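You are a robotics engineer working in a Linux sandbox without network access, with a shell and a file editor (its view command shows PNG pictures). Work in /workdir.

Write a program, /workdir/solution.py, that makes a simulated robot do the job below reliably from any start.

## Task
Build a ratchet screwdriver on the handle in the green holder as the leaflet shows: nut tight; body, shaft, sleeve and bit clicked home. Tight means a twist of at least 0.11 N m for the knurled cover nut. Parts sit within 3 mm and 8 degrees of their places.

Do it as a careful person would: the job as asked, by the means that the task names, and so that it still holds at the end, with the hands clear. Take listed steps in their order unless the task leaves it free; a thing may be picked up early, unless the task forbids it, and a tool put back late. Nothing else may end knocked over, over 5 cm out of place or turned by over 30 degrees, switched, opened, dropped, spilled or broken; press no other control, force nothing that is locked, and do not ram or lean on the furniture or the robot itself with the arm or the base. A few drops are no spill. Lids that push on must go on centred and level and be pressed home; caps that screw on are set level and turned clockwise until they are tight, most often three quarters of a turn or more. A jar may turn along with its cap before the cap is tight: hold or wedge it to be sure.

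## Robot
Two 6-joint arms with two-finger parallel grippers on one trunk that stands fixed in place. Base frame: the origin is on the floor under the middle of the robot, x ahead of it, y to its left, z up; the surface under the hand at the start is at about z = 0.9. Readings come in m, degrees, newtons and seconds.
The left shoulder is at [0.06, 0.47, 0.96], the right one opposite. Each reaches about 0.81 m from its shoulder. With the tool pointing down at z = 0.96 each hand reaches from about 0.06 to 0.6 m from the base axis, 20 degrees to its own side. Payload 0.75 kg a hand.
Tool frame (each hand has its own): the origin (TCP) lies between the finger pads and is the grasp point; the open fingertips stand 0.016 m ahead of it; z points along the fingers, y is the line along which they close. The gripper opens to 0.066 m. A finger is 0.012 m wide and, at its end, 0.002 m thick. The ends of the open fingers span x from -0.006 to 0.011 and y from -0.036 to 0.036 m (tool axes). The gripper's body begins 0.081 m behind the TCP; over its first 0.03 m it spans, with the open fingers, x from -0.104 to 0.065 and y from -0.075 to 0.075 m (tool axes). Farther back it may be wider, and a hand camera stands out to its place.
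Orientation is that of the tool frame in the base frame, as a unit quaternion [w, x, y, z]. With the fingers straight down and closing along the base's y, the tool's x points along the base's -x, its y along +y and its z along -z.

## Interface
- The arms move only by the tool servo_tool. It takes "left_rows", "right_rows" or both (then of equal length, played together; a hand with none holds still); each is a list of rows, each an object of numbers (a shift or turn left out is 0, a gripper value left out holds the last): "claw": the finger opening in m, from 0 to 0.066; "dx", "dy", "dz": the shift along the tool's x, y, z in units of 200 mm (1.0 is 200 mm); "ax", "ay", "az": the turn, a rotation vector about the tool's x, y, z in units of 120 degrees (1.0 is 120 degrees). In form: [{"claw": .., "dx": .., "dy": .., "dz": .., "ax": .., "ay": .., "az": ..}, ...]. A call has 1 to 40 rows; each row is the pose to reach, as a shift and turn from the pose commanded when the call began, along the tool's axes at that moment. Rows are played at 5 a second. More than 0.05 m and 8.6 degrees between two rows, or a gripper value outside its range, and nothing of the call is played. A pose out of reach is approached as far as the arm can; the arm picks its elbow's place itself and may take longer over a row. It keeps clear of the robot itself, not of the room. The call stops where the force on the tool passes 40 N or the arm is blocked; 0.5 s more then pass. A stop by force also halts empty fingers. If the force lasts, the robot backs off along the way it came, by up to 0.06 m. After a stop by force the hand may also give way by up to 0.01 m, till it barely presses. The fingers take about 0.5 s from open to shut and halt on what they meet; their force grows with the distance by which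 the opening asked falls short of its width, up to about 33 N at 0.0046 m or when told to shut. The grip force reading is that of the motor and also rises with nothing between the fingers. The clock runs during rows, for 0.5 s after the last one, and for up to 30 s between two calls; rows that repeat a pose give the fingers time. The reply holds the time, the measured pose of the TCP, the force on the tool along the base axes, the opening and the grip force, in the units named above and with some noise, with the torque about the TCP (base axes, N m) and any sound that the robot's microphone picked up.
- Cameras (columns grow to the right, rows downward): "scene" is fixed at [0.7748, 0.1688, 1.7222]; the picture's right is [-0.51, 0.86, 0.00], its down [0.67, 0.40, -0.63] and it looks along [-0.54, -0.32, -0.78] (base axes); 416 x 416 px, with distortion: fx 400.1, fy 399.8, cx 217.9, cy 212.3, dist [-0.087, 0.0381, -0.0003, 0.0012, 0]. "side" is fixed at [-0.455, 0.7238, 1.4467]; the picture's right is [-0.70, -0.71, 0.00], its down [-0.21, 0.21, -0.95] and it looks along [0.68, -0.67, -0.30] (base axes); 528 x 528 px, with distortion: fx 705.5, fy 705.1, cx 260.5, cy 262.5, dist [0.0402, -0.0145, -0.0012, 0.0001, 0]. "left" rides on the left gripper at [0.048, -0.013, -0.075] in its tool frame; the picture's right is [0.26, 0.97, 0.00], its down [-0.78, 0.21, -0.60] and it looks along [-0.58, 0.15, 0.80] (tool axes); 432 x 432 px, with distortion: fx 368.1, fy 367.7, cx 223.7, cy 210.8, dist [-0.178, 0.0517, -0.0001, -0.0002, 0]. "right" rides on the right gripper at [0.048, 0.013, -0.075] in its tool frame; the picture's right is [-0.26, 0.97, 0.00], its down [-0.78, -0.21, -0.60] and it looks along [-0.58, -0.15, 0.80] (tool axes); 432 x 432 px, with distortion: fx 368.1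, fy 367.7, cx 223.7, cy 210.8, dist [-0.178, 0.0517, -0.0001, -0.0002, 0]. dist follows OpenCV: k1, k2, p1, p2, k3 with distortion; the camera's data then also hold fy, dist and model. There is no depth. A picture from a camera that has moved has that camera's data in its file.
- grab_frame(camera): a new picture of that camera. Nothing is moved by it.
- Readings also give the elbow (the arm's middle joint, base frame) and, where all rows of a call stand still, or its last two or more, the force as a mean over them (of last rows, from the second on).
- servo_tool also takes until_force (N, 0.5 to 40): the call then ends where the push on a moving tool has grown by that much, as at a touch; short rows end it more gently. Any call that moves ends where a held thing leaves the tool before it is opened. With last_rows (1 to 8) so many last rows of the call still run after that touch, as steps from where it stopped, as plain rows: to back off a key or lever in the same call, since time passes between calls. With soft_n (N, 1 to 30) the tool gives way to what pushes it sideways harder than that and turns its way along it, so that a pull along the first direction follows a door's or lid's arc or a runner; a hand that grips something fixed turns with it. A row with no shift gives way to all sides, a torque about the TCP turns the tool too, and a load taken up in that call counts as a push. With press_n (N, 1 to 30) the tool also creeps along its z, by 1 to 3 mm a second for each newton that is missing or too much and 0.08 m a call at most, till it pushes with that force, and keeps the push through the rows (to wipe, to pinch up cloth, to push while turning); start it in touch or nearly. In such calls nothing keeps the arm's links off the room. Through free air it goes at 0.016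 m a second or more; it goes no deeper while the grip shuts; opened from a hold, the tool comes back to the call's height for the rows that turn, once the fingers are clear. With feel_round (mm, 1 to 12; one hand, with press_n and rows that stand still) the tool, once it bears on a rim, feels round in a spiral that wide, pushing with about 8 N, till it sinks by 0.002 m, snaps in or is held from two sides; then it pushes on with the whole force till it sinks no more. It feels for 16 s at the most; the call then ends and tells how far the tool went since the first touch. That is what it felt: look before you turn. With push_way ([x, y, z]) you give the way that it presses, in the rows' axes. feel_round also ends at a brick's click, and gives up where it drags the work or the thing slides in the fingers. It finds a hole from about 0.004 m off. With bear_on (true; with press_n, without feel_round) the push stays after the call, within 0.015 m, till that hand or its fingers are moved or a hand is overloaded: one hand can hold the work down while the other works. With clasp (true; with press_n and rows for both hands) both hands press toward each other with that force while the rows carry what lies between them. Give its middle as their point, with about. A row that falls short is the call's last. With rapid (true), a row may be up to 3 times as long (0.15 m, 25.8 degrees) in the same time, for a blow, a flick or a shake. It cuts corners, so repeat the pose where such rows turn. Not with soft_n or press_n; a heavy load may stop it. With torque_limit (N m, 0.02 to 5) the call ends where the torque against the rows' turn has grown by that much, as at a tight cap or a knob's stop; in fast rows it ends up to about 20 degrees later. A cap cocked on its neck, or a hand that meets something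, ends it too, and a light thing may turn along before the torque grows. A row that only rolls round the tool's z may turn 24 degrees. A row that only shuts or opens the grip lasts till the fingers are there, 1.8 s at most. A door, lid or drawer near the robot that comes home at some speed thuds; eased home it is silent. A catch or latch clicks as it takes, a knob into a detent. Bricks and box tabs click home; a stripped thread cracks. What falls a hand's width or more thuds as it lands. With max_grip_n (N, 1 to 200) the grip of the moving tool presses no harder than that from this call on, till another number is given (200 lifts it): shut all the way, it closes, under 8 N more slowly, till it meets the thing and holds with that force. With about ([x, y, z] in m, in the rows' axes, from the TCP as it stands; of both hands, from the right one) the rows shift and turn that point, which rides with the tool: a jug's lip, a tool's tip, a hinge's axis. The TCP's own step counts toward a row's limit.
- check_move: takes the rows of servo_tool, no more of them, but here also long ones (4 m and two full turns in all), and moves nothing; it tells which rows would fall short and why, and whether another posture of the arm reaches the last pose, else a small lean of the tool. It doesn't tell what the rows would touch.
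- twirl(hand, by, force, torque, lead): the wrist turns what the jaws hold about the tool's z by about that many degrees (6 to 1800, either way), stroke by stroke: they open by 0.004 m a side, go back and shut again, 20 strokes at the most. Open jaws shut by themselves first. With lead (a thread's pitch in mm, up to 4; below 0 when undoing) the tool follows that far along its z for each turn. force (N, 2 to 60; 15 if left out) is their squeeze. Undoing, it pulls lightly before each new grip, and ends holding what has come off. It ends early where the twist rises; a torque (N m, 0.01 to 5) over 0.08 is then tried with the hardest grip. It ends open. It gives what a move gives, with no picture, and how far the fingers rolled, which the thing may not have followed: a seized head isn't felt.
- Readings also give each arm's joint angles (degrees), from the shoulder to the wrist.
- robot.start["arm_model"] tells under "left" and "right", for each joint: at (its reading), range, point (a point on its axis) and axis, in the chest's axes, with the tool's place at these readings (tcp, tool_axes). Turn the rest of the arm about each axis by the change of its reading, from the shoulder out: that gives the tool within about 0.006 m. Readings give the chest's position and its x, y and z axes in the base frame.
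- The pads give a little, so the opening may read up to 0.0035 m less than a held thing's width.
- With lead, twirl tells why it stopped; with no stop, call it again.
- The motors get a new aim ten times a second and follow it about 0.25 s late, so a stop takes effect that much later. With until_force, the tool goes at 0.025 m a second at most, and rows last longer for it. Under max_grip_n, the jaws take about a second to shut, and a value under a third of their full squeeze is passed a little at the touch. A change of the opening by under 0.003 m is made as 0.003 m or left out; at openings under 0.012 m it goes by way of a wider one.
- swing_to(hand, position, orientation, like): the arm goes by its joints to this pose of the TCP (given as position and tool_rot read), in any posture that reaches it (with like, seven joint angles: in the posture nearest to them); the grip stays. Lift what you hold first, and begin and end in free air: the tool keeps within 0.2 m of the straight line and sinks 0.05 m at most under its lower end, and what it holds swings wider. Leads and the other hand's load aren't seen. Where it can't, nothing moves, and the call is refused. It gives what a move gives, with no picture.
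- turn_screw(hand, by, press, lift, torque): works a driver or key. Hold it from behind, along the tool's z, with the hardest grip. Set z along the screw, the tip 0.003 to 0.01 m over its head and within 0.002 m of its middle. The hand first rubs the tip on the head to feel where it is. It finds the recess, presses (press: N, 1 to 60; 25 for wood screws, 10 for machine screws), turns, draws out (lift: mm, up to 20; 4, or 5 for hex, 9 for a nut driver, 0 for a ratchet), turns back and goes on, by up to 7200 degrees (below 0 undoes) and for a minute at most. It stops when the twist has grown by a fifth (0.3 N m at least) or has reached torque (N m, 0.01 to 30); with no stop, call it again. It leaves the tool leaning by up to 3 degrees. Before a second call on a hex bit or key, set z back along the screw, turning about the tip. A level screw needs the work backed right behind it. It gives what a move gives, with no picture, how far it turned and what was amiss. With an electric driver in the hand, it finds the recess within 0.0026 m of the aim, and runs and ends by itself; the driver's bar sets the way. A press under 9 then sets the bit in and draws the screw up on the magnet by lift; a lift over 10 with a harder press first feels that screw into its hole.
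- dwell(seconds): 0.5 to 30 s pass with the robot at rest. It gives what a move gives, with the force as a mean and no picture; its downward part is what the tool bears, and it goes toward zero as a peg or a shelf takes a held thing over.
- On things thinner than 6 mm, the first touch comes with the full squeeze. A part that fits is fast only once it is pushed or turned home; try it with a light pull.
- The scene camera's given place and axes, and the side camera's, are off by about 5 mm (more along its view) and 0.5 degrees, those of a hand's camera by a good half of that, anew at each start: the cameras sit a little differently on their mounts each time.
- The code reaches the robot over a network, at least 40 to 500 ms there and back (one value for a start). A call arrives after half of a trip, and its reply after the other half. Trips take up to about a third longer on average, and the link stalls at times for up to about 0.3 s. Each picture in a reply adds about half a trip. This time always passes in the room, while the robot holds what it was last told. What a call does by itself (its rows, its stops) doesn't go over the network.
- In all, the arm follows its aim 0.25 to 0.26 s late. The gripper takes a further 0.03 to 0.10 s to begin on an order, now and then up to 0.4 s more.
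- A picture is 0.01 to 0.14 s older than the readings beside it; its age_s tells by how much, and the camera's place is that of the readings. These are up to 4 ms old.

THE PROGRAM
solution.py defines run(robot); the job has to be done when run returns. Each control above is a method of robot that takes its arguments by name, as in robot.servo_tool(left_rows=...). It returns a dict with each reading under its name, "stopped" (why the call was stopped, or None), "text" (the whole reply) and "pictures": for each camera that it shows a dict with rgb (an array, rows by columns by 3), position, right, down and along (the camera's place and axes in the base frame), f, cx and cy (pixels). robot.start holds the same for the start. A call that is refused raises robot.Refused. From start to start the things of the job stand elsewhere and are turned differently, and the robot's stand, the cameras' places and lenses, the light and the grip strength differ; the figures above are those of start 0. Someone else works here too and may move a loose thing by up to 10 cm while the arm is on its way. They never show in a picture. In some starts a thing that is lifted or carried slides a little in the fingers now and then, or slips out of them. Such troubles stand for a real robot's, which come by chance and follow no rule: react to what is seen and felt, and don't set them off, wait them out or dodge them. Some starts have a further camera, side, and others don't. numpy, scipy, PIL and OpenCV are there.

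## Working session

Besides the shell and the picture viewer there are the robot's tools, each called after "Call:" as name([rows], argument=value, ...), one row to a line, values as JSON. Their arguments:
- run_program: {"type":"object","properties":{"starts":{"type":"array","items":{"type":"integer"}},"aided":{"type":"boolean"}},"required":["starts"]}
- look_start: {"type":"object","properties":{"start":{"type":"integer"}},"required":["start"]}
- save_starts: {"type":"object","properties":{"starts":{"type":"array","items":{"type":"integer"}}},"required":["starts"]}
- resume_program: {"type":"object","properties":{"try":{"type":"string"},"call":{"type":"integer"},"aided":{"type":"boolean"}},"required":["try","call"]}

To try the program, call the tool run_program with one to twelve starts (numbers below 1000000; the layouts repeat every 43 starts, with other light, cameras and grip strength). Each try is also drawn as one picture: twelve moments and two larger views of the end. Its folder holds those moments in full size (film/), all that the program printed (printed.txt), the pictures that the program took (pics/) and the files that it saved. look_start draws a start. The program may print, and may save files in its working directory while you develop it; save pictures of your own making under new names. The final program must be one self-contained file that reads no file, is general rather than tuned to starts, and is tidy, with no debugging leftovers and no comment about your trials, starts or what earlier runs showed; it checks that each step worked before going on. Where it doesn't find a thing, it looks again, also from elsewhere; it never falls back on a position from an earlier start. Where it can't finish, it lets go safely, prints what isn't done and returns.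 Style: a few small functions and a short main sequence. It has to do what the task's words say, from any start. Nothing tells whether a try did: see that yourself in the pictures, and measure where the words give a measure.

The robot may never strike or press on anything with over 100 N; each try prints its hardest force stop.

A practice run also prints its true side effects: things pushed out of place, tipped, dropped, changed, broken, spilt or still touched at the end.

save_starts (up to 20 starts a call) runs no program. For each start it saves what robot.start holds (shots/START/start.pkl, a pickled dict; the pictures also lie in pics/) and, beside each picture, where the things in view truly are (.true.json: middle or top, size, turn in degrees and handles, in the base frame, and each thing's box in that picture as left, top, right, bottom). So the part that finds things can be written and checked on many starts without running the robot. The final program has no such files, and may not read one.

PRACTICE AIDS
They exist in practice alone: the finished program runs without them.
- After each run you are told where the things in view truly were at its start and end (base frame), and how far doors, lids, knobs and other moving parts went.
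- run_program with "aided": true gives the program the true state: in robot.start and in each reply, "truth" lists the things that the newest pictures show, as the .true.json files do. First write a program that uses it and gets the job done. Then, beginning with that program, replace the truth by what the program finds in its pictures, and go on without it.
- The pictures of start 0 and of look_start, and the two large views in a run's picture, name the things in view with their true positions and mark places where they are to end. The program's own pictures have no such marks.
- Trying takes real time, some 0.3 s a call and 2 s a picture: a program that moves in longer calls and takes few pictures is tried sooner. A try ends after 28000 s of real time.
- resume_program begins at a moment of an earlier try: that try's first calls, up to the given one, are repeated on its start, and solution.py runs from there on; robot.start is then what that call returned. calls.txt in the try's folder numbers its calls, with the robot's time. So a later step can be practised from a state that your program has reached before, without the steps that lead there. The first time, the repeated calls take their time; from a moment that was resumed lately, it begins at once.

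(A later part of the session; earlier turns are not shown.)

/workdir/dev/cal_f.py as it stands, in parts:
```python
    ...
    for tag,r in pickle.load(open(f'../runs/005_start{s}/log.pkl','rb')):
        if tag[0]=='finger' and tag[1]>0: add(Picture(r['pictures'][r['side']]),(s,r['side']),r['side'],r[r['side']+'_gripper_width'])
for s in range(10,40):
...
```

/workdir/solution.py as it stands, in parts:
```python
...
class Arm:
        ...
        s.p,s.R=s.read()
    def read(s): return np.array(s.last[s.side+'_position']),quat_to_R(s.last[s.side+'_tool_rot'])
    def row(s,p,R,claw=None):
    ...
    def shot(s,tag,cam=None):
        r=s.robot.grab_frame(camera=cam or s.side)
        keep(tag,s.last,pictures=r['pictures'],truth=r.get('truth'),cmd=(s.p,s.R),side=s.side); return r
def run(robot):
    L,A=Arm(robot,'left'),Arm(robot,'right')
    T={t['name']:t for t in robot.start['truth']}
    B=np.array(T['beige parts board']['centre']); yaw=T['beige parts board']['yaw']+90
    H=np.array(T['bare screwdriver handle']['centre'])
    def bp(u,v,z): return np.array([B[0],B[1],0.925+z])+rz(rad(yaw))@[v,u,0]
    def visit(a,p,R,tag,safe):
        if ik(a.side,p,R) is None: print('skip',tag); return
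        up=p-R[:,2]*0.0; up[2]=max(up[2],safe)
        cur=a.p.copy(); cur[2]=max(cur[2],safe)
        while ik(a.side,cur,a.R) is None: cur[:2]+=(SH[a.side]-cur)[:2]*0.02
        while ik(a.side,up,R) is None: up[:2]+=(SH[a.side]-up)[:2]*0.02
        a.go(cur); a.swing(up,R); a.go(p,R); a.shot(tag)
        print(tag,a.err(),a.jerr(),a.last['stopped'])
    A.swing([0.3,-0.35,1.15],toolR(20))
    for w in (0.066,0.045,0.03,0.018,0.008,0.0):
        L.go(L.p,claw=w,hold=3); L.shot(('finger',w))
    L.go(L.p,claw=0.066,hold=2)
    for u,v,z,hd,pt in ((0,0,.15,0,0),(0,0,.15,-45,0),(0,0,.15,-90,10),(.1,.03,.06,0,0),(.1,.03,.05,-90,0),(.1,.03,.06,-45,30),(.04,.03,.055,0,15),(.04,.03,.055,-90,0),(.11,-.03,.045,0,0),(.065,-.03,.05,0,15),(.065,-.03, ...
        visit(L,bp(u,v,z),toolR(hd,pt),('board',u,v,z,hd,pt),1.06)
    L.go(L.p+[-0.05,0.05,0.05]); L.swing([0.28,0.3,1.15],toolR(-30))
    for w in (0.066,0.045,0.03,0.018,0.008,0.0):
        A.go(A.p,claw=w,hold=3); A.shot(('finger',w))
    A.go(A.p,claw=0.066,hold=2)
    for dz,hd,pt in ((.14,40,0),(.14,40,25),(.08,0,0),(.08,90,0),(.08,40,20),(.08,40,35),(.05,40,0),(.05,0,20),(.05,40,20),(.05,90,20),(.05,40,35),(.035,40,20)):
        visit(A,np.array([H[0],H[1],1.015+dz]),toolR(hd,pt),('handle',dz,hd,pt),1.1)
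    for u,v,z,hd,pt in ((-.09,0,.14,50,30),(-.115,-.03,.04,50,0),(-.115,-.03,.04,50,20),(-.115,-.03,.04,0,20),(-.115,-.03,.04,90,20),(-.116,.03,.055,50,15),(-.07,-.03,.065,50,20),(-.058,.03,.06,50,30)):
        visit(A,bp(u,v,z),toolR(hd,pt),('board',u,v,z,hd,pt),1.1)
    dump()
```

```bash
mkdir -p /workdir/src; cd /workdir/src; cat > a_geo.py <<'E'
"""Builds the ratchet screwdriver on the handle in the green holder.

Poses are 4x4 matrices in the base frame, in metres; the sizes of things are in millimetres.
"""
import cv2
import numpy as np
from scipy.spatial import ConvexHull
from scipy.spatial.transform import Rotation

MM, DEG = 1e-3, np.pi / 180
TABLE = 0.9


# ---------------------------------------------------------------- poses

def turn(vector):
    return cv2.Rodrigues(np.asarray(vector, float))[0]


def frame(place=(0, 0, 0), axes=np.eye(3)):
    pose = np.eye(4)
    pose[:3, :3], pose[:3, 3] = axes, place
    return pose


def shift(x=0, y=0, z=0):
    return frame(np.array([x, y, z]) * MM)


def spin(x=0, y=0, z=0):
    return frame(axes=turn(np.array([x, y, z]) * DEG))


def inv(pose):
    return frame(-pose[:3, :3].T @ pose[:3, 3], pose[:3, :3].T)


def apply(pose, points):
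    return points @ pose[:3, :3].T + pose[:3, 3]


def nudged(pose, change):
    """The pose shifted and turned about its own origin by a 6-vector in its parent's axes."""
    return frame(pose[:3, 3] + change[:3], turn(change[3:]) @ pose[:3, :3])


def change(start, end):
    return np.r_[end[:3, 3] - start[:3, 3], Rotation.from_matrix(end[:3, :3] @ start[:3, :3].T).as_rotvec()]


def between(start, end, step, angle):
    """Poses along the straight way from start to end, at most step mm and angle degrees apart."""
    whole = change(start, end)
    count = int(max(np.linalg.norm(whole[:3]) / (step * MM), np.linalg.norm(whole[3:]) / (angle * DEG))) + 1
    return [nudged(start, whole * (k + 1) / count) for k in range(count)]


def yaw(pose):
    return np.arctan2(pose[1, 0] - pose[0, 1], pose[0, 0] + pose[1, 1]) / DEG


def wrap(angle, period=360):
    return (angle + period / 2) % period - period / 2


# ---------------------------------------------------------------- the arms' kinematics

SHOULDER = {'left': np.array([0.06, 0.47, 0.96]), 'right': np.array([0.06, -0.47, 0.96])}
UPPER_ARM, FOREARM, WRIST_TO_TCP, ELBOW_BEND = 0.3059, 0.3, 0.1997, 11.25 * DEG


def forward(side, q):
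    waist = turn([0, 0, q[0]])
    upper, fore = waist @ turn([0, q[1] + ELBOW_BEND, 0]), waist @ turn([0, q[1] + q[2], 0])
    axes = fore @ turn([0, 0, q[3]]) @ turn([0, q[4], 0]) @ turn([0, 0, q[5]])
    return frame(SHOULDER[side] + upper[:, 2] * UPPER_ARM + fore[:, 2] * FOREARM + axes[:, 2] * WRIST_TO_TCP, axes)


def joints(side, pose):
    """The joint angles for a pose of the TCP; beyond reach, those of the stretched arm."""
    wrist = pose[:3, 3] - pose[:3, 2] * WRIST_TO_TCP - SHOULDER[side]
    elbow = np.arccos(np.clip((wrist @ wrist - UPPER_ARM ** 2 - FOREARM ** 2) / (2 * UPPER_ARM * FOREARM), -1, 1))
    waist = np.arctan2(wrist[1], wrist[0])
    upper = np.arctan2(np.hypot(*wrist[:2]), wrist[2]) - np.arctan2(FOREARM * np.sin(elbow), UPPER_ARM + FOREARM * np.cos(elbow))
    w = (turn([0, 0, waist]) @ turn([0, upper + elbow, 0])).T @ pose[:3, :3]
    return np.array([waist, upper - ELBOW_BEND, elbow + ELBOW_BEND,
                     np.arctan2(w[1, 2], w[0, 2]), np.arccos(w[2, 2]), np.arctan2(w[2, 1], -w[2, 0])])


def bearing(side, place):
    return np.arctan2(*(place - SHOULDER[side])[1::-1]) / DEG


def pointing(heading, lean):
    """Fingers down, leaning out along the heading by lean degrees, with the camera behind them."""
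    return spin(z=heading) @ spin(y=180 - lean)
E
cat > b_vis.py <<'E'


# ---------------------------------------------------------------- shapes, and fitting them to pictures

def polygon(radius, z, count=20, start=0):
    angles = start * DEG + np.arange(count) * 2 * np.pi / count
    return np.c_[radius * np.cos(angles), radius * np.sin(angles), np.full(count, z)]


def hexagon(flats, z):
    return polygon(flats / np.sqrt(3), z, 6, 30)


def oblong(x, y, z):
    return np.array([[x, y, z], [-x, y, z], [-x, -y, z], [x, -y, z]], float)


class Shape:
    """The edges of a rigid thing, the convex blocks that it fills and the holes in their tops."""

    def __init__(self):
        self.lines, self.rings, self.walls, self.blocks, self.holes = [], [], [], [], []

    def path(self, points):
        self.lines += list(zip(points[:-1] * MM, points[1:] * MM))
        return self

    def loop(self, points):
        return self.path(np.r_[points, points[:1]])

    def ring(self, radius, z, at=(0, 0)):
        self.rings.append((radius * MM, np.array([*at, z]) * MM))
        return self

    def block(self, *points):
        self.blocks.append(np.unique(ConvexHull(np.vstack(points) * MM).equations.round(7), axis=0))
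        return self

    def hole(self, mouth):
        self.holes.append((ConvexHull(mouth[:, :2] * MM).equations, mouth[0, 2] * MM))
        return self

    def cylinder(self, radius, low, high):
        self.walls.append((radius * MM, low * MM, high * MM))
        return self.block(polygon(radius, low), polygon(radius, high))

    def prism(self, low, high):
        self.lines += list(zip(low * MM, high * MM))
        return self.block(low, high)

    def edges(self, eye, step):
        """Points along the edges and the outline as seen from eye, and the edges' directions."""
        points, ways, lines = [np.zeros((0, 3))], [np.zeros((0, 3))], list(self.lines)
        for radius, low, high in self.walls:
            if radius < np.hypot(*eye[:2]):
                for a in np.arctan2(eye[1], eye[0]) + np.arccos(radius / np.hypot(*eye[:2])) * np.array([1, -1]):
                    lines.append(tuple(np.array([radius * np.cos(a), radius * np.sin(a), z]) for z in (low, high)))
        for a, b in lines:
            count = int(np.clip(np.linalg.norm(b - a) / step, 1, 60))
            points.append(a + np.outer((np.arange(count) + 0.5) / count, b - a))
            ways.append(np.tile((b - a) / np.linalg.norm(b - a), (count, 1)))
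        for radius, middle in self.rings:
            circle = polygon(1, 0, int(np.clip(2 * np.pi * radius / step, 10, 72)))
            points.append(circle * radius + middle)
            ways.append(circle[:, [1, 0, 2]] * [-1, 1, 0])
        return np.vstack(points), np.vstack(ways)

    def hides(self, eye, points, margin):
        hidden = np.zeros(len(points), bool)
        for planes in self.blocks:
            a, b = planes[:, :3] @ eye + planes[:, 3] - margin, points @ planes[:, :3].T + planes[:, 3] - margin
            cut = a / np.where(a == b, 1, a - b)
            enter, leave = np.where((a > 0) & (b <= 0), cut, 0).max(1), np.where((a <= 0) & (b > 0), cut, 1).min(1)
            hidden |= ~((a > 0) & (b > 0)).any(1) & (enter < leave)
        for sides, z in self.holes:
            mouth = points + (eye - points) * ((z - points[:, 2]) / (eye[2] - points[:, 2]))[:, None]
            inside = [(p[:, :2] @ sides[:, :2].T + sides[:, 2]).max(1) < 0.1 * MM for p in (points, mouth)]
            hidden &= ~((points[:, 2] < z) & inside[0] & inside[1] & (eye[2] > z))
        return hidden

    def distance(self, points):
        """Roughly how far outside the shape each point lies."""
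        return np.min([(points @ planes[:, :3].T + planes[:, 3]).max(1) for planes in self.blocks], axis=0)


class Picture:
    def __init__(self, data):
        self.rgb, self.size = data['rgb'], len(data['rgb'])
        self.lens = np.array([[data['f'], 0, data['cx']], [0, data['fy'], data['cy']], [0, 0, 1]])
        self.distortion = np.asarray(data['dist'], float)
        axes = np.array([data['right'], data['down'], data['along']]).T
        self.pose = frame(data['position'], Rotation.from_matrix(axes).as_matrix())
        self.smooth = cv2.GaussianBlur(self.rgb.astype(np.float32) + 25, (0, 0), 0.7)

    def pixels(self, points):
        x, y = (points[:, :2] / np.maximum(points[:, 2:], 1e-3)).T
        k1, k2, p1, p2, _ = self.distortion
        r2 = np.minimum(x * x + y * y, 2)
        gain = 1 + r2 * (k1 + r2 * k2)
        bent = np.c_[x * gain + 2 * p1 * x * y + p2 * (r2 + 2 * x * x), y * gain + p1 * (r2 + 2 * y * y) + 2 * p2 * x * y]
        return bent * self.lens.diagonal()[:2] + self.lens[:2, 2]

    def rays(self, pixels):
        flat = cv2.undistortPointsIter(np.asarray(pixels, float).reshape(-1, 1, 2), self.lens, self.distortion,
                                       None, None, (3, 20, 1e-6))[:, 0]
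        return np.c_[flat, np.ones(len(flat))]

    def colours(self, pixels):
        pixels = pixels.astype(np.float32)
        return cv2.remap(self.smooth, pixels[..., 0], pixels[..., 1], cv2.INTER_LINEAR, borderMode=cv2.BORDER_REPLICATE)

    def outline(self, shapes, spacing=4):
        """The edge points in view of [(shape, pose in the camera)]: owners, points, pixels and normals."""
        found = []
        for k, (shape, pose) in enumerate(shapes):
            eye = inv(pose)[:3, 3]
            points, ways = shape.edges(eye, spacing * np.linalg.norm(eye) / self.lens[0, 0])
            placed = apply(pose, points)
            pixels = self.pixels(placed)
            along = self.pixels(apply(pose, points + ways * 1e-4)) - pixels
            length = np.linalg.norm(along, axis=1) + 1e-9
            ok = (pixels > 3).all(1) & (pixels < self.size - 4).all(1) & (length * placed[:, 2] > 2.5e-5 * self.lens[0, 0])
            ok &= placed[:, 2] > 0.02
            for other, where in shapes:
                if ok.any():
                    margin = -0.2 * MM if other.lines or other.rings else 0.8 * MM
                    ok[ok] = ~other.hides(inv(where)[:3, 3], apply(inv(where), placed[ok]), margin)
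            found.append((np.full(ok.sum(), k), points[ok], pixels[ok], (along[:, ::-1] * [1, -1] / length[:, None])[ok]))
        return [np.concatenate(column) for column in zip(*found)]

    def steps(self, pixels, normals, reach):
        """The offsets along the normals of the four strongest colour steps near each pixel, and their trust."""
        offsets = np.arange(-reach - 1.5, reach + 1.6, 0.5)
        line = pixels[:, None] + normals[:, None] * offsets[None, :, None]
        profile = sum(self.colours(line + normals[:, None, ::-1] * [k, -k]) for k in (-1.2, 0, 1.2)) / 3
        rise, level = profile[:, 2:] - profile[:, :-2], profile[:, 1:-1]
        light = rise.sum(2) / level.sum(2)
        power = np.sqrt(light ** 2 + 2 * ((rise / level - light[..., None]) ** 2).sum(2))
        slope = power * level.mean(2)
        a, b, c = slope[:, :-2], slope[:, 1:-1], slope[:, 2:]
        peaks = np.where((b > a) & (b >= c), power[:, 1:-1], 0)
        places = offsets[2:-2] + np.clip(0.25 * (a - c) / np.minimum(a - 2 * b + c, -1e-9), -1, 1)
        best = np.argsort(-peaks, 1)[:, :4]
        places, peaks = np.take_along_axis(places, best, 1), np.take_along_axis(peaks, best, 1)
        return places, peaks ** 2 / (peaks ** 2 + 0.03 ** 2) * np.sqrt(peaks / (peaks[:, :1] + 1e-9))


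def fit(picture, scene, spread, reaches, guess=None):
    """Adjusts x, expected near 0 within spread, till the shapes of scene(x) lie on the picture's edges.

    Returns x, its uncertainty, and for each edge point its shape's index and how well it is matched."""
    count = len(spread)
    z = np.zeros(count) if guess is None else guess / np.maximum(spread, 1e-12)
    for reach in reaches:
        owners, points, pixels, normals = picture.outline(scene(z * spread))
        if len(owners) < 8:
            return z * spread, spread, owners, np.zeros(len(owners))
        places, trust = picture.steps(pixels, normals, reach)

        def moved(z):
            poses = np.array([pose for _, pose in scene(z * spread)])[owners]
            placed = np.einsum('nij,nj->ni', poses[:, :3, :3], points) + poses[:, :3, 3]
            return ((picture.pixels(placed) - pixels) * normals).sum(1)

        slopes = np.array([moved(z + 1e-3 * unit) / 1e-3 for unit in np.eye(count)]).T
        step = np.zeros(count)
        for width in np.geomspace(reach * 0.6, max(0.6, reach * 0.2), 10):
            misses = places - (slopes @ step)[:, None]
            match = trust * np.exp(-0.5 * (misses / width) ** 2)
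            weights = match / (match.sum(1, keepdims=True) + 0.2) / max(1.0, width * 1.5) ** 2
            normal = slopes.T @ (slopes * weights.sum(1)[:, None]) + np.eye(count)
            step += np.linalg.solve(normal, slopes.T @ (weights * misses).sum(1) - z - step)
        z = z + step
    return z * spread, np.sqrt(np.linalg.inv(normal).diagonal()) * spread, owners, match.max(1)
E
cat > c_mod.py <<'E'


# ---------------------------------------------------------------- the things

def body_shape():
    shape = Shape().prism(hexagon(12.7, 1), hexagon(12.7, 20)).cylinder(17.3, 20, 23.1).cylinder(15.3, 23.1, 43.2)
    shape.ring(17.3, 20).ring(17.3, 23.1).ring(15.3, 43.2).ring(14.45, 44).block(polygon(14.4, 44), polygon(14.4, 40))
    slot = np.array([[4.35, 7, 44], [4.35, 12.85, 44], [-4.35, 12.85, 44], [-4.35, 7, 44]])
    for side in ([1, 1, 1], [-1, -1, 1]):
        shape.path(slot * side).path(polygon(8.3, 44, 36, -55)[:12] * side).path(polygon(7.4, 43.1, 36, -50)[:11] * side)
    return shape.hole(polygon(8.3, 44))


def board_shape():
    return Shape().loop(oblong(62, 140, 0)).ring(3.87, 0, (-30, -115)).block(oblong(62, 140, 0), oblong(62, 140, -25))


def holder_shape():
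    shape = Shape().loop(oblong(37.55, 49.45, 7.8)).block(oblong(37.5, 49.5, 0), oblong(37.5, 49.5, 7.8))
    shape.cylinder(26.7, 7.8, 63.6).ring(26.7, 7.8).ring(26.7, 63.6).ring(20.35, 63.6)
    return shape.ring(4.1, 11.8, (0, 38.7)).ring(4.1, 11.8, (0, -38.7))


def handle_shape():
    shape = Shape().ring(17.0, 0).loop(hexagon(13.1, -1.5)).hole(polygon(9, 0))
    return shape.block(polygon(14, -60), polygon(14, -8)).block(polygon(17, -6), polygon(17, 0))


def finger_shape():
    """The finger on the tool's +y side, shut."""
    near, far, thick = np.array([8.8, 0, 16.15]), np.array([-1, -0.1, 15.9]), np.array([0, 1.58, 0])
    inner, back, outer = np.array([18.7, 5.66, -36]), np.array([-22.95, 6, -45]), np.array([18.26, 23.36, -32])
    shape = Shape().path(np.array([inner, near, far, back])).path(np.array([near + thick, outer]))
    shape.block(near, far, near + thick, far + thick, inner, back, outer, [-19, 25, -45])
    return shape.block([(x, y, z) for x, z in ((21, -38), (33, -50), (33, -70), (0, -70), (0, -38)) for y in (5, 50)])


FINGER, FINGER_MASK = finger_shape(), Shape()
FINGER_MASK.blocks = FINGER.blocks

SHAPES = {
    'body': body_shape(),
    'bush': Shape().cylinder(7, 0.3, 11.7).ring(7, 0.3).ring(6.65, 12).ring(4.9, 12).ring(4.33, 11).hole(polygon(4.9, 12)),
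    'pawl': Shape().prism(oblong(4, 2.5, 1), oblong(4, 2.5, 26)).loop(oblong(4, 2.5, 26)),
    'gear': Shape().cylinder(4, 0.8, 9).cylinder(6.95, 9, 17).cylinder(5.56, 17, 30.7).ring(6.95, 9).ring(6.95, 17)
    .ring(5.15, 31).loop(hexagon(6.6, 29.9)).hole(polygon(4.8, 31)),
    'collar': Shape().cylinder(19, 0, 13).ring(19, 0).ring(19, 13).ring(16.6, 13).ring(15.72, 11.9).ring(15.72, 0.8)
    .hole(polygon(16.6, 13)),
    'nut': Shape().cylinder(19.4, 0, 15).ring(19.4, 0).ring(18.74, 18).ring(7.07, 18).ring(6.1, 16.85)
    .block(polygon(18.7, 18), polygon(18.7, 14)).hole(polygon(7.07, 18)),
    'shaft': Shape().prism(hexagon(6.35, 1), hexagon(6.35, 12)).cylinder(5.5, 12, 14.5).cylinder(4, 14.5, 58.4)
    .cylinder(5.3, 60, 73.2).ring(5.5, 12).ring(4, 58.4).ring(3.85, 74).ring(3.2, 73.5).hole(polygon(4.4, 74)),
    'magnet': Shape().cylinder(2.95, 0.6, 13.4).ring(2.95, 13.3),
    'sleeve': Shape().cylinder(7.5, 0.3, 28.5).ring(7.5, 0.3).ring(7.5, 28.5).ring(6.3, 30).loop(hexagon(6.6, 29))
    .hole(polygon(4.8, 30)),
    'bit': Shape().prism(hexagon(6.35, 0.5), hexagon(6.35, 15)),
}
E
cat > d_hand.py <<'E'


# ---------------------------------------------------------------- the hands

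class Thing:
    """Something rigid, whose pose is kept relative to what carries it."""

    def __init__(self, name, shape, parent, local):
        self.name, self.shape, self.parent, self.local = name, shape, parent, local

    def pose(self):
        return self.parent.pose() @ self.local if self.parent else self.local

    def root(self):
        return self.parent.root() if isinstance(self.parent, Thing) else self

    def put(self, parent, pose):
        self.parent, self.local = parent, inv(parent.pose()) @ pose if parent else pose


class Hand:
    """One arm: its readings, corrected by what its camera has seen, and moves that allow for the joints' friction."""

    def __init__(self, robot, side):
        self.robot, self.side, self.reply = robot, side, robot.start
        self.aim = self.reading()
        self.offsets = np.zeros(6)
        self.sag = np.array([0, 1.2, 0, 0, 0.4, 0]) * DEG
        self.play = np.array([0.17, 1.05, 0.4, 0.4, 0.4, 0.3]) * DEG
        across = 1 if side == 'right' else -1
        self.mount = shift(48.25, 12.8 * across, -74.3) @ spin(z=-165.16 * across) @ spin(y=36.65) @ spin(z=-90)

    def read(self, name):
        return self.reply[f'{self.side}_{name}']

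    def reading(self):
        return frame(self.read('position'), Rotation.from_quat(np.roll(self.read('tool_rot'), -1)).as_matrix())

    def angles(self):
        return joints(self.side, self.reading())

    def pose(self):
        return forward(self.side, self.angles() + self.offsets)

    def fingers(self, tool, shape=FINGER_MASK, width=None):
        half = (self.read('gripper_width') if width is None else width) / 2
        return [(shape, tool @ frame([0, half * s, 0], np.diag([1, s, 1]))) for s in (1, -1)]

    def send(self, aims, claw=None, **options):
        for first in range(0, len(aims), 40):
            rows = []
            for aim in aims[first:first + 40]:
                amounts = change(np.eye(4), inv(self.aim) @ aim) / np.repeat([0.2, 120 * DEG], 3)
                rows.append(dict(zip(('dx', 'dy', 'dz', 'ax', 'ay', 'az'), map(float, amounts))))
                if claw is not None:
                    rows[-1]['claw'] = claw * MM
            self.reply = self.robot.servo_tool(**{f'{self.side}_rows': rows}, **options)
            self.aim = aim

    def move(self, *poses, step=20, angle=5, claw=None, **options):
        """Along straight ways through the poses; each joint is led by its play in the direction it turns."""
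        here, q, aims = self.pose(), self.angles(), []
        for pose in poses:
            for point in between(here, pose, step, angle):
                goal = joints(self.side, point) - self.offsets
                way = np.clip((goal - q) / (0.03 * DEG), -1, 1)
                aims.append(forward(self.side, goal - self.sag + way * self.play))
                q = goal
            here = pose
        aims = [a for pair in zip([self.aim] + aims, aims) for a in between(*pair, 48, 8.4)]
        self.send(aims + [aims[-1]] * 2, claw, **options)
        return q, way

    def snap(self):
        return Picture(self.robot.grab_frame(camera=self.side)['pictures'][self.side])
E
cat > x_dbg.py <<'E'


import pickle, os
LOGF = open('log.txt', 'w')
np.set_printoptions(suppress=True, linewidth=200)
def log(*a): print(*a, file=LOGF, flush=True)
def fmt(v): return '[' + ' '.join(f'{a:.2f}' for a in np.r_[np.asarray(v[:3]) / MM, np.asarray(v[3:]) / DEG]) + ']'
def draw(pic, shapes, name, scale=2):
    im = cv2.resize((255 * (pic.rgb[..., ::-1] / 255.) ** .75).astype(np.uint8), None, fx=scale, fy=scale, interpolation=cv2.INTER_CUBIC)
    for p in pic.outline(shapes, 3)[2]: cv2.circle(im, tuple(np.round(((p + .5) * scale - .5) * 16).astype(int)), 11, (0, 0, 255), -1, cv2.LINE_AA, 4)
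    cv2.imwrite(name + '.jpg', im)
E
cat > e10.py <<'E'
SEAT={'body':(30,100,-20),'gear':(30,40,-9),'shaft':(30,-10,-12),'collar':(30,-58,0),'nut':(30,-116,0),'bush':(-30,110,0),'pawl1':(-30,65,-9),'pawl2':(-30,20,-9),'magnet':(-30,-25,-4),'sleeve':(-30,-70,0)}
def calibrate(h):
    pic=Picture(h.robot.start['pictures'][h.side])
    x,sd,o,m=fit(pic,lambda x:h.fingers(inv(h.mount@nudged(np.eye(4),x)),FINGER),np.array([.002,.002,.004,.004,.004,.004]),(30,20,12,6,4,2.5))
    h.mount=h.mount@nudged(np.eye(4),x); log('mount',fmt(x),fmt(sd),m.mean().round(2))
def look(h,things,sp,reaches,name=None):
    pic=h.snap(); tool=h.pose(); base=[(t.shape,t.pose()) for t in things]; fg=h.fingers(inv(h.mount))
    def scene(x):
        c=inv(nudged(tool,x)@h.mount); return [(s,c@p) for s,p in base]+fg
    x,sd,o,m=fit(pic,scene,np.repeat([sp[0]*MM,sp[1]*DEG],3),reaches)
    h.offsets=joints(h.side,nudged(tool,x))-h.angles()
    log('   look',fmt(x),'sd',fmt(sd),m.mean().round(2),'pic-read',fmt(change(h.reading(),pic.pose@inv(h.nom))))
    if name: draw(pic,scene(x),name)
def run(robot):
    T={t['name']:t for t in robot.start['truth']}
    b=T['beige parts board']; board=Thing('board',board_shape(),None,frame([*b['centre'][:2],.925])@spin(z=b['yaw']+90))
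    things=[board]+[Thing(n,SHAPES[n.rstrip('12')],board,shift(*s)) for n,s in SEAT.items()]
    h=Hand(robot,'left'); h.nom=h.mount; calibrate(h)
    p=(board.pose()@shift(-10,50,80))[:3,3]; G=frame(p)@pointing(bearing('left',p),15)
    h.move(shift(z=40)@G,G); look(h,things,(4,2),(30,20,12,8,4,2.5),'a')
    for t in (0.5,1,2,4,8):
        q=h.angles(); h.reply=robot.dwell(seconds=t); log('dwell',t,((h.angles()-q)/DEG).round(2),fmt(change(G,h.pose())))
    look(h,things,(2,.5),(6,4,2.5))
    rng=np.random.default_rng(0)
    for k in range(10):
        goal=shift(*rng.uniform(-1,1,3)*(8 if k<5 else 2))@G
        for it in range(4):
            q0=h.angles(); q,way=h.move(goal)
            log(k,it,'want',((q-q0)/DEG).round(2),'miss',((h.angles()-q)/DEG).round(2),fmt(change(goal,h.pose())))
        look(h,things,(2,.5),(4,2.5))
E
cat > mk.sh <<'E'
cd /workdir/src; cat a_geo.py b_vis.py c_mod.py d_hand.py x_dbg.py "$@" > ../solution.py; python -c "import ast;ast.parse(open('../solution.py').read())"
E
sh mk.sh e10.py
```

```text
(no output)
```

Call:
run_program(starts=[3], aided=true)

```text
start 3: the program ran to its end; ended at 72 s after 58 calls; force stops 0; side effects: none; picture: runs/006_start3/film.png
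truly, at the start (base frame, m): small bronze bush middle [0.332, 0.205, 0.931], turned -90.0 degrees; steel pawl middle [0.332, 0.16, 0.929], turned -90.0 degrees; steel pawl middle [0.332, 0.115, 0.929], turned -90.0 degrees; ratchet gear middle [0.392, 0.136, 0.932], turned -90.0 degrees; fluted selector collar middle [0.392, 0.038, 0.932], turned -90.0 degrees; rod magnet middle [0.332, 0.07, 0.928], turned -90.0 degrees; ratchet body middle [0.392, 0.196, 0.927], turned -90.0 degrees; knurled cover nut middle [0.392, -0.02, 0.934], turned -90.0 degrees; screwdriver shaft middle [0.392, 0.086, 0.95], turned -90.0 degrees; bit holder sleeve middle [0.332, 0.025, 0.94], turned -90.0 degrees; new cross-head bit middle [0.356, -0.079, 0.903], turned -97.0 degrees; bare screwdriver handle middle [0.373, -0.17, 0.962], turned -90.0 degrees; beige parts board middle [0.362, 0.095, 0.912], turned -90.0 degrees; screwdriver leaflet middle [0.571, -0.199, 1.033], turned -86.0 degrees
truly, at the end (base frame, m): small bronze bush middle [0.332, 0.205, 0.931], turned -90.0 degrees; steel pawl middle [0.332, 0.16, 0.929], turned -90.0 degrees; steel pawl middle [0.332, 0.115, 0.929], turned -90.0 degrees; ratchet gear middle [0.392, 0.136, 0.932], turned -90.0 degrees; fluted selector collar middle [0.392, 0.038, 0.932], turned -90.0 degrees; rod magnet middle [0.332, 0.07, 0.928], turned -90.0 degrees; ratchet body middle [0.392, 0.196, 0.927], turned -90.0 degrees; knurled cover nut middle [0.392, -0.02, 0.934], turned -90.0 degrees; screwdriver shaft middle [0.392, 0.086, 0.95], turned -90.0 degrees; bit holder sleeve middle [0.332, 0.025, 0.94], turned -90.0 degrees; new cross-head bit middle [0.356, -0.079, 0.903], turned -97.0 degrees; beige parts board middle [0.362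, 0.095, 0.912], turned -90.0 degrees; bare screwdriver handle middle [0.373, -0.17, 0.962], turned -90.0 degrees; yellow rag middle [0.68, 0.16, 0.903], its own corners [[0.535, 0.265, 0.902], [0.57, 0.028, 0.904], [0.823, 0.057, 0.901], [0.791, 0.301, 0.903]], 95% lying open; screwdriver leaflet middle [0.571, -0.199, 1.033], turned -86.0 degrees
```

```bash
cd /workdir; cat runs/006_start3/log.txt
```

```text
mount [2.22 -1.98 -2.26 0.06 0.35 0.12] [0.21 0.16 0.12 0.09 0.11 0.05] 0.81
   look [-0.29 -1.32 1.54 -1.23 0.35 -1.02] sd [0.14 0.10 0.11 0.05 0.09 0.04] 0.72 pic-read [1.05 0.94 0.05 0.06 -0.06 0.11]
dwell 0.5 [-0.   -0.01  0.11  0.   -0.1  -0.  ] [0.82 -1.42 6.84 -2.21 -0.20 -1.14]
dwell 1 [ 0.01  0.1  -0.09  0.06  0.15 -0.01] [1.01 -1.22 6.53 -2.06 -0.14 -1.13]
dwell 2 [-0.02  0.01  0.12 -0.04 -0.03 -0.01] [0.51 -1.12 5.73 -2.02 -0.03 -1.14]
dwell 4 [-0.01  0.02  0.11  0.12 -0.09 -0.05] [0.61 -0.82 4.92 -1.91 -0.08 -1.12]
dwell 8 [-0.07  0.17 -0.01  0.09  0.01 -0.15] [0.51 -1.12 3.71 -1.76 0.00 -1.07]
   look [-0.07 -0.01 -0.18 -0.08 0.08 -0.10] sd [0.13 0.09 0.11 0.05 0.09 0.04] 0.71 pic-read [0.96 0.82 -0.01 -0.04 -0.02 -0.04]
0 0 want [-0.87  1.71 -0.37  2.01 -0.07 -2.51] miss [ 0.23 -0.6  -0.05 -0.03 -0.29  0.35] [1.80 0.54 5.19 -0.66 -0.68 -0.10]
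0 1 want [-0.23  0.6   0.05  0.03  0.29 -0.35] miss [-0.09 -0.65  0.14  0.65 -0.16 -0.35] [0.65 1.24 4.32 -0.14 -0.86 0.11]
0 2 want [ 0.09  0.65 -0.14 -0.65  0.16  0.35] miss [-0.01 -0.56 -0.11 -0.05  0.2  -0.03] [-0.53 0.31 4.78 -0.38 -0.27 0.03]
0 3 want [ 0.01  0.56  0.11  0.05 -0.2   0.03] miss [ 0.05 -0.52  0.05  0.23 -0.38  0.23] [1.28 0.25 4.07 -0.44 -0.78 -0.22]
   look [-0.16 -0.24 0.11 0.03 -0.08 0.00] sd [0.12 0.09 0.10 0.05 0.09 0.04] 0.7 pic-read [0.56 0.69 -0.04 0.02 -0.08 0.00]
1 0 want [-0.21 -2.37  1.01 -0.27  2.25 -0.39] miss [ 0.1  -0.85  0.15 -0.32 -0.2  -0.05] [-0.72 0.37 5.60 -0.89 -0.35 0.20]
1 1 want [-0.1   0.85 -0.15  0.32  0.2   0.05] miss [-0.18 -0.85  0.2   0.51 -0.    0.06] [-0.87 1.38 5.11 -0.15 -0.82 -0.32]
1 2 want [ 0.18  0.85 -0.2  -0.51  0.   -0.06] miss [ 0.09 -0.77  0.06 -0.19  0.11 -0.2 ] [-0.84 1.06 5.28 -0.61 -0.22 0.31]
1 3 want [-0.09  0.77 -0.06  0.19 -0.11  0.2 ] miss [ 0.08 -0.73  0.    0.05 -0.25  0.39] [0.67 0.39 5.67 -0.63 -0.77 -0.30]
   look [0.31 0.03 0.29 -0.02 0.05 0.05] sd [0.15 0.10 0.12 0.05 0.10 0.04] 0.7 pic-read [0.80 0.62 0.08 -0.02 -0.02 0.01]
2 0 want [ 0.79  2.24 -0.75 -0.26 -0.53  0.6 ] miss [ 0.01 -0.9   0.17 -0.2  -0.61  0.31] [-0.01 -0.78 6.36 -1.06 -0.83 -0.25]
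2 1 want [-0.01  0.9  -0.17  0.2   0.61 -0.31] miss [ 0.03 -0.81  0.2   0.29 -0.15 -0.38] [0.14 1.50 5.09 -0.44 -0.65 0.34]
2 2 want [-0.03  0.81 -0.2  -0.29  0.15  0.38] miss [-0.13 -0.69 -0.   -0.04  0.03 -0.17] [-1.25 -0.21 5.22 -0.54 -0.38 0.05]
2 3 want [ 0.13  0.69  0.    0.04 -0.03  0.17] miss [-0.09 -0.75  0.14  0.31 -0.27  0.01] [-0.05 0.41 5.09 -0.44 -0.81 -0.15]
   look [-0.15 0.08 -0.13 0.09 0.02 0.01] sd [0.13 0.10 0.10 0.05 0.09 0.04] 0.69 pic-read [0.84 0.72 0.16 0.04 -0.01 0.05]
3 0 want [ 0.84  1.52  0.53 -0.58 -1.24  0.84] miss [-0.04 -0.78  0.06 -0.03 -0.4   0.01] [0.08 -0.65 6.00 -0.84 -0.75 -0.04]
3 1 want [ 0.04  0.78 -0.06  0.03  0.4  -0.01] miss [ 0.02 -0.77  0.05  0.57 -0.17 -0.39] [1.24 1.45 5.74 -0.33 -0.94 0.28]
3 2 want [-0.02  0.77 -0.05 -0.57  0.17  0.39] miss [-0.12 -0.78  0.11  0.12 -0.14 -0.12] [-0.74 0.03 5.47 -0.54 -0.62 -0.03]
3 3 want [ 0.12  0.78 -0.11 -0.12  0.14  0.12] miss [-0.12 -0.71 -0.03  0.05  0.03  0.01] [-0.85 -0.17 5.58 -0.48 -0.53 -0.14]
   look [0.05 -0.20 0.08 -0.05 -0.02 -0.07] sd [0.11 0.09 0.09 0.05 0.09 0.04] 0.7 pic-read [0.89 0.52 0.12 -0.02 -0.04 -0.03]
4 0 want [-1.26  1.87 -3.76  0.39  2.65 -1.6 ] miss [ 0.02 -1.07  0.59  0.51 -0.42 -0.32] [-0.06 2.67 5.07 -0.39 -0.91 0.24]
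4 1 want [-0.02  1.07 -0.59 -0.51  0.42  0.32] miss [ 0.   -0.96  0.31  0.09 -0.02  0.01] [-1.16 1.74 5.61 -0.44 -0.52 -0.02]
4 2 want [-0.    0.96 -0.31 -0.09  0.02 -0.01] miss [-0.   -0.87  0.18 -0.28 -0.03  0.  ] [-1.64 0.44 5.75 -0.73 -0.28 0.04]
4 3 want [ 0.    0.87 -0.18  0.28  0.03 -0.  ] miss [ 0.07 -0.97  0.29  0.01 -0.15  0.09] [-0.65 1.55 5.92 -0.59 -0.58 -0.03]
   look [0.07 0.04 -0.17 0.10 0.02 0.04] sd [0.13 0.10 0.10 0.06 0.09 0.04] 0.71 pic-read [1.04 0.65 -0.06 0.09 -0.00 0.02]
5 0 want [ 0.06 -1.09  3.08 -0.12 -1.25  0.1 ] miss [ 0.17 -0.83  0.02 -0.21 -0.45  0.13] [0.95 -0.14 6.67 -1.06 -0.72 0.08]
5 1 want [-0.17  0.83 -0.02  0.21  0.45 -0.13] miss [ 0.11 -0.78  0.02  0.15  0.16  0.03] [0.10 1.83 5.62 -0.34 -0.51 0.05]
5 2 want [-0.11  0.78 -0.02 -0.15 -0.16 -0.03] miss [ 0.01 -0.75 -0.03 -0.15 -0.22 -0.09] [-0.17 -0.45 6.06 -0.86 -0.54 0.12]
5 3 want [-0.01  0.75  0.03  0.15  0.22  0.09] miss [ 0.   -0.71  0.12  0.23 -0.23  0.3 ] [0.31 0.75 4.82 -0.40 -0.77 -0.33]
   look [0.22 0.50 -0.04 -0.02 -0.09 -0.01] sd [0.13 0.09 0.10 0.05 0.09 0.04] 0.7 pic-read [1.29 1.20 0.05 0.13 -0.13 -0.00]
6 0 want [-0.17  1.17 -0.35 -0.24  0.06 -0.49] miss [ 0.01 -0.68 -0.21 -0.06  0.34 -0.24] [-0.65 0.50 6.16 -0.49 -0.27 0.25]
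6 1 want [-0.01  0.68  0.21  0.06 -0.34  0.24] miss [ 0.01 -0.77  0.2   0.15 -0.5   0.09] [0.57 0.24 5.16 -0.69 -0.85 -0.10]
6 2 want [-0.01  0.77 -0.2  -0.15  0.5  -0.09] miss [-0.02 -0.75  0.2   0.07 -0.21 -0.43] [-0.44 0.62 4.65 -0.59 -0.47 0.38]
6 3 want [ 0.02  0.75 -0.2  -0.07  0.21  0.43] miss [ 0.02 -0.74  0.18 -0.07 -0.1   0.17] [-0.74 0.71 4.66 -0.51 -0.43 -0.13]
   look [-0.28 -0.30 0.04 -0.04 0.08 0.03] sd [0.13 0.09 0.10 0.05 0.09 0.04] 0.7 pic-read [0.99 0.87 -0.07 0.07 -0.00 0.03]
7 0 want [ 0.02  0.41 -0.22  0.14  0.44 -0.11] miss [-0.01 -0.33  0.04  0.46 -0.1  -0.31] [0.95 1.03 2.36 -0.04 -0.54 0.21]
7 1 want [ 0.01  0.33 -0.04 -0.46  0.1   0.31] miss [ 0.06 -0.42  0.21 -0.1  -0.27  0.18] [-0.12 0.32 2.22 -0.40 -0.29 -0.10]
7 2 want [-0.06  0.42 -0.21  0.1   0.27 -0.18] miss [-0.13 -0.38  0.11  0.57 -0.2  -0.62] [0.55 0.63 2.45 -0.09 -0.61 0.37]
7 3 want [ 0.13  0.38 -0.11 -0.57  0.2   0.62] miss [ 0.04 -0.39  0.06 -0.1  -0.16  0.16] [-0.02 0.01 2.72 -0.40 -0.29 -0.10]
   look [-0.02 0.06 0.05 0.05 -0.01 -0.06] sd [0.13 0.09 0.10 0.05 0.09 0.04] 0.71 pic-read [0.91 0.90 0.07 0.09 -0.02 -0.04]
8 0 want [ 0.07  0.73 -0.77  0.04  0.49 -0.1 ] miss [ 0.23 -0.71  0.12  0.49 -0.13 -0.26] [1.97 2.74 4.82 -0.26 -0.79 0.40]
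8 1 want [-0.23  0.71 -0.12 -0.49  0.13  0.26] miss [-0.02 -0.66  0.09 -0.16 -0.18  0.05] [-0.70 -0.17 4.69 -0.66 -0.39 -0.04]
8 2 want [ 0.02  0.66 -0.09  0.16  0.18 -0.05] miss [ 0.06 -0.65 -0.01  0.41 -0.09 -0.29] [1.18 1.34 5.13 -0.35 -0.75 0.28]
8 3 want [-0.06  0.65  0.01 -0.41  0.09  0.29] miss [ 0.06 -0.55 -0.07 -0.2   0.12  0.25] [-0.51 0.32 4.48 -0.45 -0.24 -0.15]
   look [-0.20 -0.11 -0.28 -0.11 -0.04 0.05] sd [0.13 0.10 0.11 0.05 0.09 0.04] 0.71 pic-read [0.50 0.69 -0.26 0.01 -0.02 0.01]
9 0 want [ 0.24  0.67  0.1   0.14 -0.17  0.13] miss [ 0.15 -0.66  0.04  0.18 -0.57  0.2 ] [2.06 0.24 5.38 -0.73 -0.98 -0.08]
9 1 want [-0.15  0.66 -0.04 -0.18  0.57 -0.2 ] miss [ 0.   -0.58 -0.06 -0.14 -0.23 -0.36] [0.06 -0.69 5.00 -0.80 -0.41 0.37]
9 2 want [-0.    0.58  0.06  0.14  0.23  0.36] miss [-0.03 -0.59  0.3   0.42 -0.3   0.32] [0.33 1.32 2.94 -0.10 -0.77 -0.41]
9 3 want [ 0.03  0.59 -0.3  -0.42  0.3  -0.32] miss [ 0.1  -0.64  0.32 -0.28 -0.09 -0.11] [-1.15 1.09 3.00 -0.51 -0.04 0.26]
   look [0.15 -0.12 0.27 0.05 0.06 0.01] sd [0.13 0.09 0.10 0.05 0.09 0.04] 0.71 pic-read [0.90 0.52 0.05 0.03 -0.01 0.04]
```

```bash
cd /workdir/src; python - <<'E'
s=open('d_hand.py').read()
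old=s[s.index("    def move(self"):s.index("    def snap(self)")]
new='''    def drive(self, goals, claw=None, learn=True):
        """Through joint angles: each joint is led by its play in the way it turns, and at the end eased again."""
        ways = np.clip(np.diff([self.angles(), *goals], axis=0) / (0.03 * DEG), -1, 1)
        aims = [goal - self.sag + way * self.play for goal, way in zip(goals, ways)]
        aims = [forward(self.side, q) for q in aims + [aims[-1]] * 2 + [goals[-1] - self.sag]]
        self.send([aim for pair in zip([self.aim] + aims, aims) for aim in between(*pair, 48, 8.4)], claw)
        if learn:
            miss = (self.angles() - goals[-1]) * (abs(ways[-1]) == 1)
            self.sag += 0.5 * miss
            self.play = np.clip(self.play - 0.3 * miss * ways[-1], 0.4 * PLAY, 1.6 * PLAY)

    def move(self, *poses, step=20, claw=None, learn=True):
        """Along straight ways through the poses."""
        way = [point for pair in zip((self.pose(), *poses), poses) for point in between(*pair, step, step / 4)]
        self.drive([joints(self.side, point) - self.offsets for point in way], claw, learn)

    def settle(self, goal, point=np.eye(4), within=0.3):
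        """Moves on till a point of the tool is within so many mm of its goal; the last bit takes three joints only."""
        for _ in range(8):
            here, q = self.pose() @ point, self.angles()
            miss = change(here, goal @ point)
            log('      settle',fmt(miss))
            if np.linalg.norm(miss[:3]) > 2.5 * MM or np.linalg.norm(miss[3:]) > 0.8 * DEG:
                self.move(goal)
            elif np.linalg.norm(miss[:3] * [1, 1, 0.4]) > within * MM:
                units = np.eye(6)[[1, 3, 4]]
                levers = np.array([change(here, forward(self.side, q + self.offsets + 1e-5 * unit) @ point)[:3] / 1e-5
                                   for unit in units])
                turns = np.linalg.solve(levers.T, miss[:3])
                needed = abs(turns) * np.linalg.norm(levers * [1, 1, 0.4], axis=1) > 0.5 * within * MM
                self.drive([q + turns * needed @ units])
            else:
                break

'''
s=s.replace(old,new).replace("self.play = np.array([0.17, 1.05, 0.4, 0.4, 0.4, 0.3]) * DEG","self.play = PLAY.copy()").replace("[0, 1.2, 0, 0, 0.4, 0]","[0, 0.8, 0, 0, 0.3, 0]")
s=s.replace("class Thing:","PLAY = np.array([0.13, 1.05, 0.4, 0.28, 0.4, 0.18]) * DEG\n\n\nclass Thing:")
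open('d_hand.py','w').write(s)
s=open('e10.py').read()
s=s[:s.index("    for t in (0.5")]+'''    h.settle(G); look(h,things,(2,.5),(6,4,2.5))
    for t in (1,4):
        q=h.angles(); h.reply=robot.dwell(seconds=t); log('dwell',t,((h.angles()-q)/DEG).round(2),fmt(change(G,h.pose())))
    rng=np.random.default_rng(0)
    for k in range(12):
        goal=shift(*rng.uniform(-1,1,3)*(20 if k<6 else 2))@G
        log(k,(h.sag/DEG).round(2),(h.play/DEG).round(2)); h.settle(goal)
        if k%3==0: look(h,things,(2,.5),(4,2.5))
    for k in range(8):
        goal=shift(z=-3)@goal; log('down'); h.move(goal); log(fmt(change(h.pose(),goal)))
'''
open('e10.py','w').write(s)
E
sh mk.sh e10.py
```

```text
(no output)
```

Call:
run_program(starts=[3], aided=true)

```text
start 3: the program ran to its end; ended at 149 s after 106 calls; force stops 0; side effects: none; picture: runs/007_start3/film.png
truly, at the start (base frame, m): small bronze bush middle [0.332, 0.205, 0.931], turned -90.0 degrees; steel pawl middle [0.332, 0.16, 0.929], turned -90.0 degrees; steel pawl middle [0.332, 0.115, 0.929], turned -90.0 degrees; ratchet gear middle [0.392, 0.136, 0.932], turned -90.0 degrees; fluted selector collar middle [0.392, 0.038, 0.932], turned -90.0 degrees; rod magnet middle [0.332, 0.07, 0.928], turned -90.0 degrees; ratchet body middle [0.392, 0.196, 0.927], turned -90.0 degrees; knurled cover nut middle [0.392, -0.02, 0.934], turned -90.0 degrees; screwdriver shaft middle [0.392, 0.086, 0.95], turned -90.0 degrees; bit holder sleeve middle [0.332, 0.025, 0.94], turned -90.0 degrees; new cross-head bit middle [0.356, -0.079, 0.903], turned -97.0 degrees; bare screwdriver handle middle [0.373, -0.17, 0.962], turned -90.0 degrees; beige parts board middle [0.362, 0.095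, 0.912], turned -90.0 degrees; screwdriver leaflet middle [0.571, -0.199, 1.033], turned -86.0 degrees
truly, at the end (base frame, m): small bronze bush middle [0.332, 0.205, 0.931], turned -90.0 degrees; steel pawl middle [0.332, 0.16, 0.929], turned -90.0 degrees; steel pawl middle [0.332, 0.115, 0.929], turned -90.0 degrees; ratchet gear middle [0.392, 0.136, 0.932], turned -90.0 degrees; fluted selector collar middle [0.392, 0.038, 0.932], turned -90.0 degrees; rod magnet middle [0.332, 0.07, 0.928], turned -90.0 degrees; ratchet body middle [0.392, 0.196, 0.927], turned -90.0 degrees; knurled cover nut middle [0.392, -0.02, 0.934], turned -90.0 degrees; screwdriver shaft middle [0.392, 0.086, 0.95], turned -90.0 degrees; bit holder sleeve middle [0.332, 0.025, 0.94], turned -90.0 degrees; new cross-head bit middle [0.356, -0.079, 0.903], turned -97.0 degrees; beige parts board middle [0.362, 0.095, 0.912], turned -90.0 degrees; bare screwdriver handle middle [0.373, -0.17, 0.962], turned -90.0 degrees; yellow rag middle [0.68, 0.16, 0.903], its own corners [[0.535, 0.265, 0.902], [0.57, 0.028, 0.904], [0.823, 0.057, 0.901], [0.791, 0.301, 0.903]], 95% lying open; screwdriver leaflet middle [0.571, -0.199, 1.033], turned -86.0 degrees
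```

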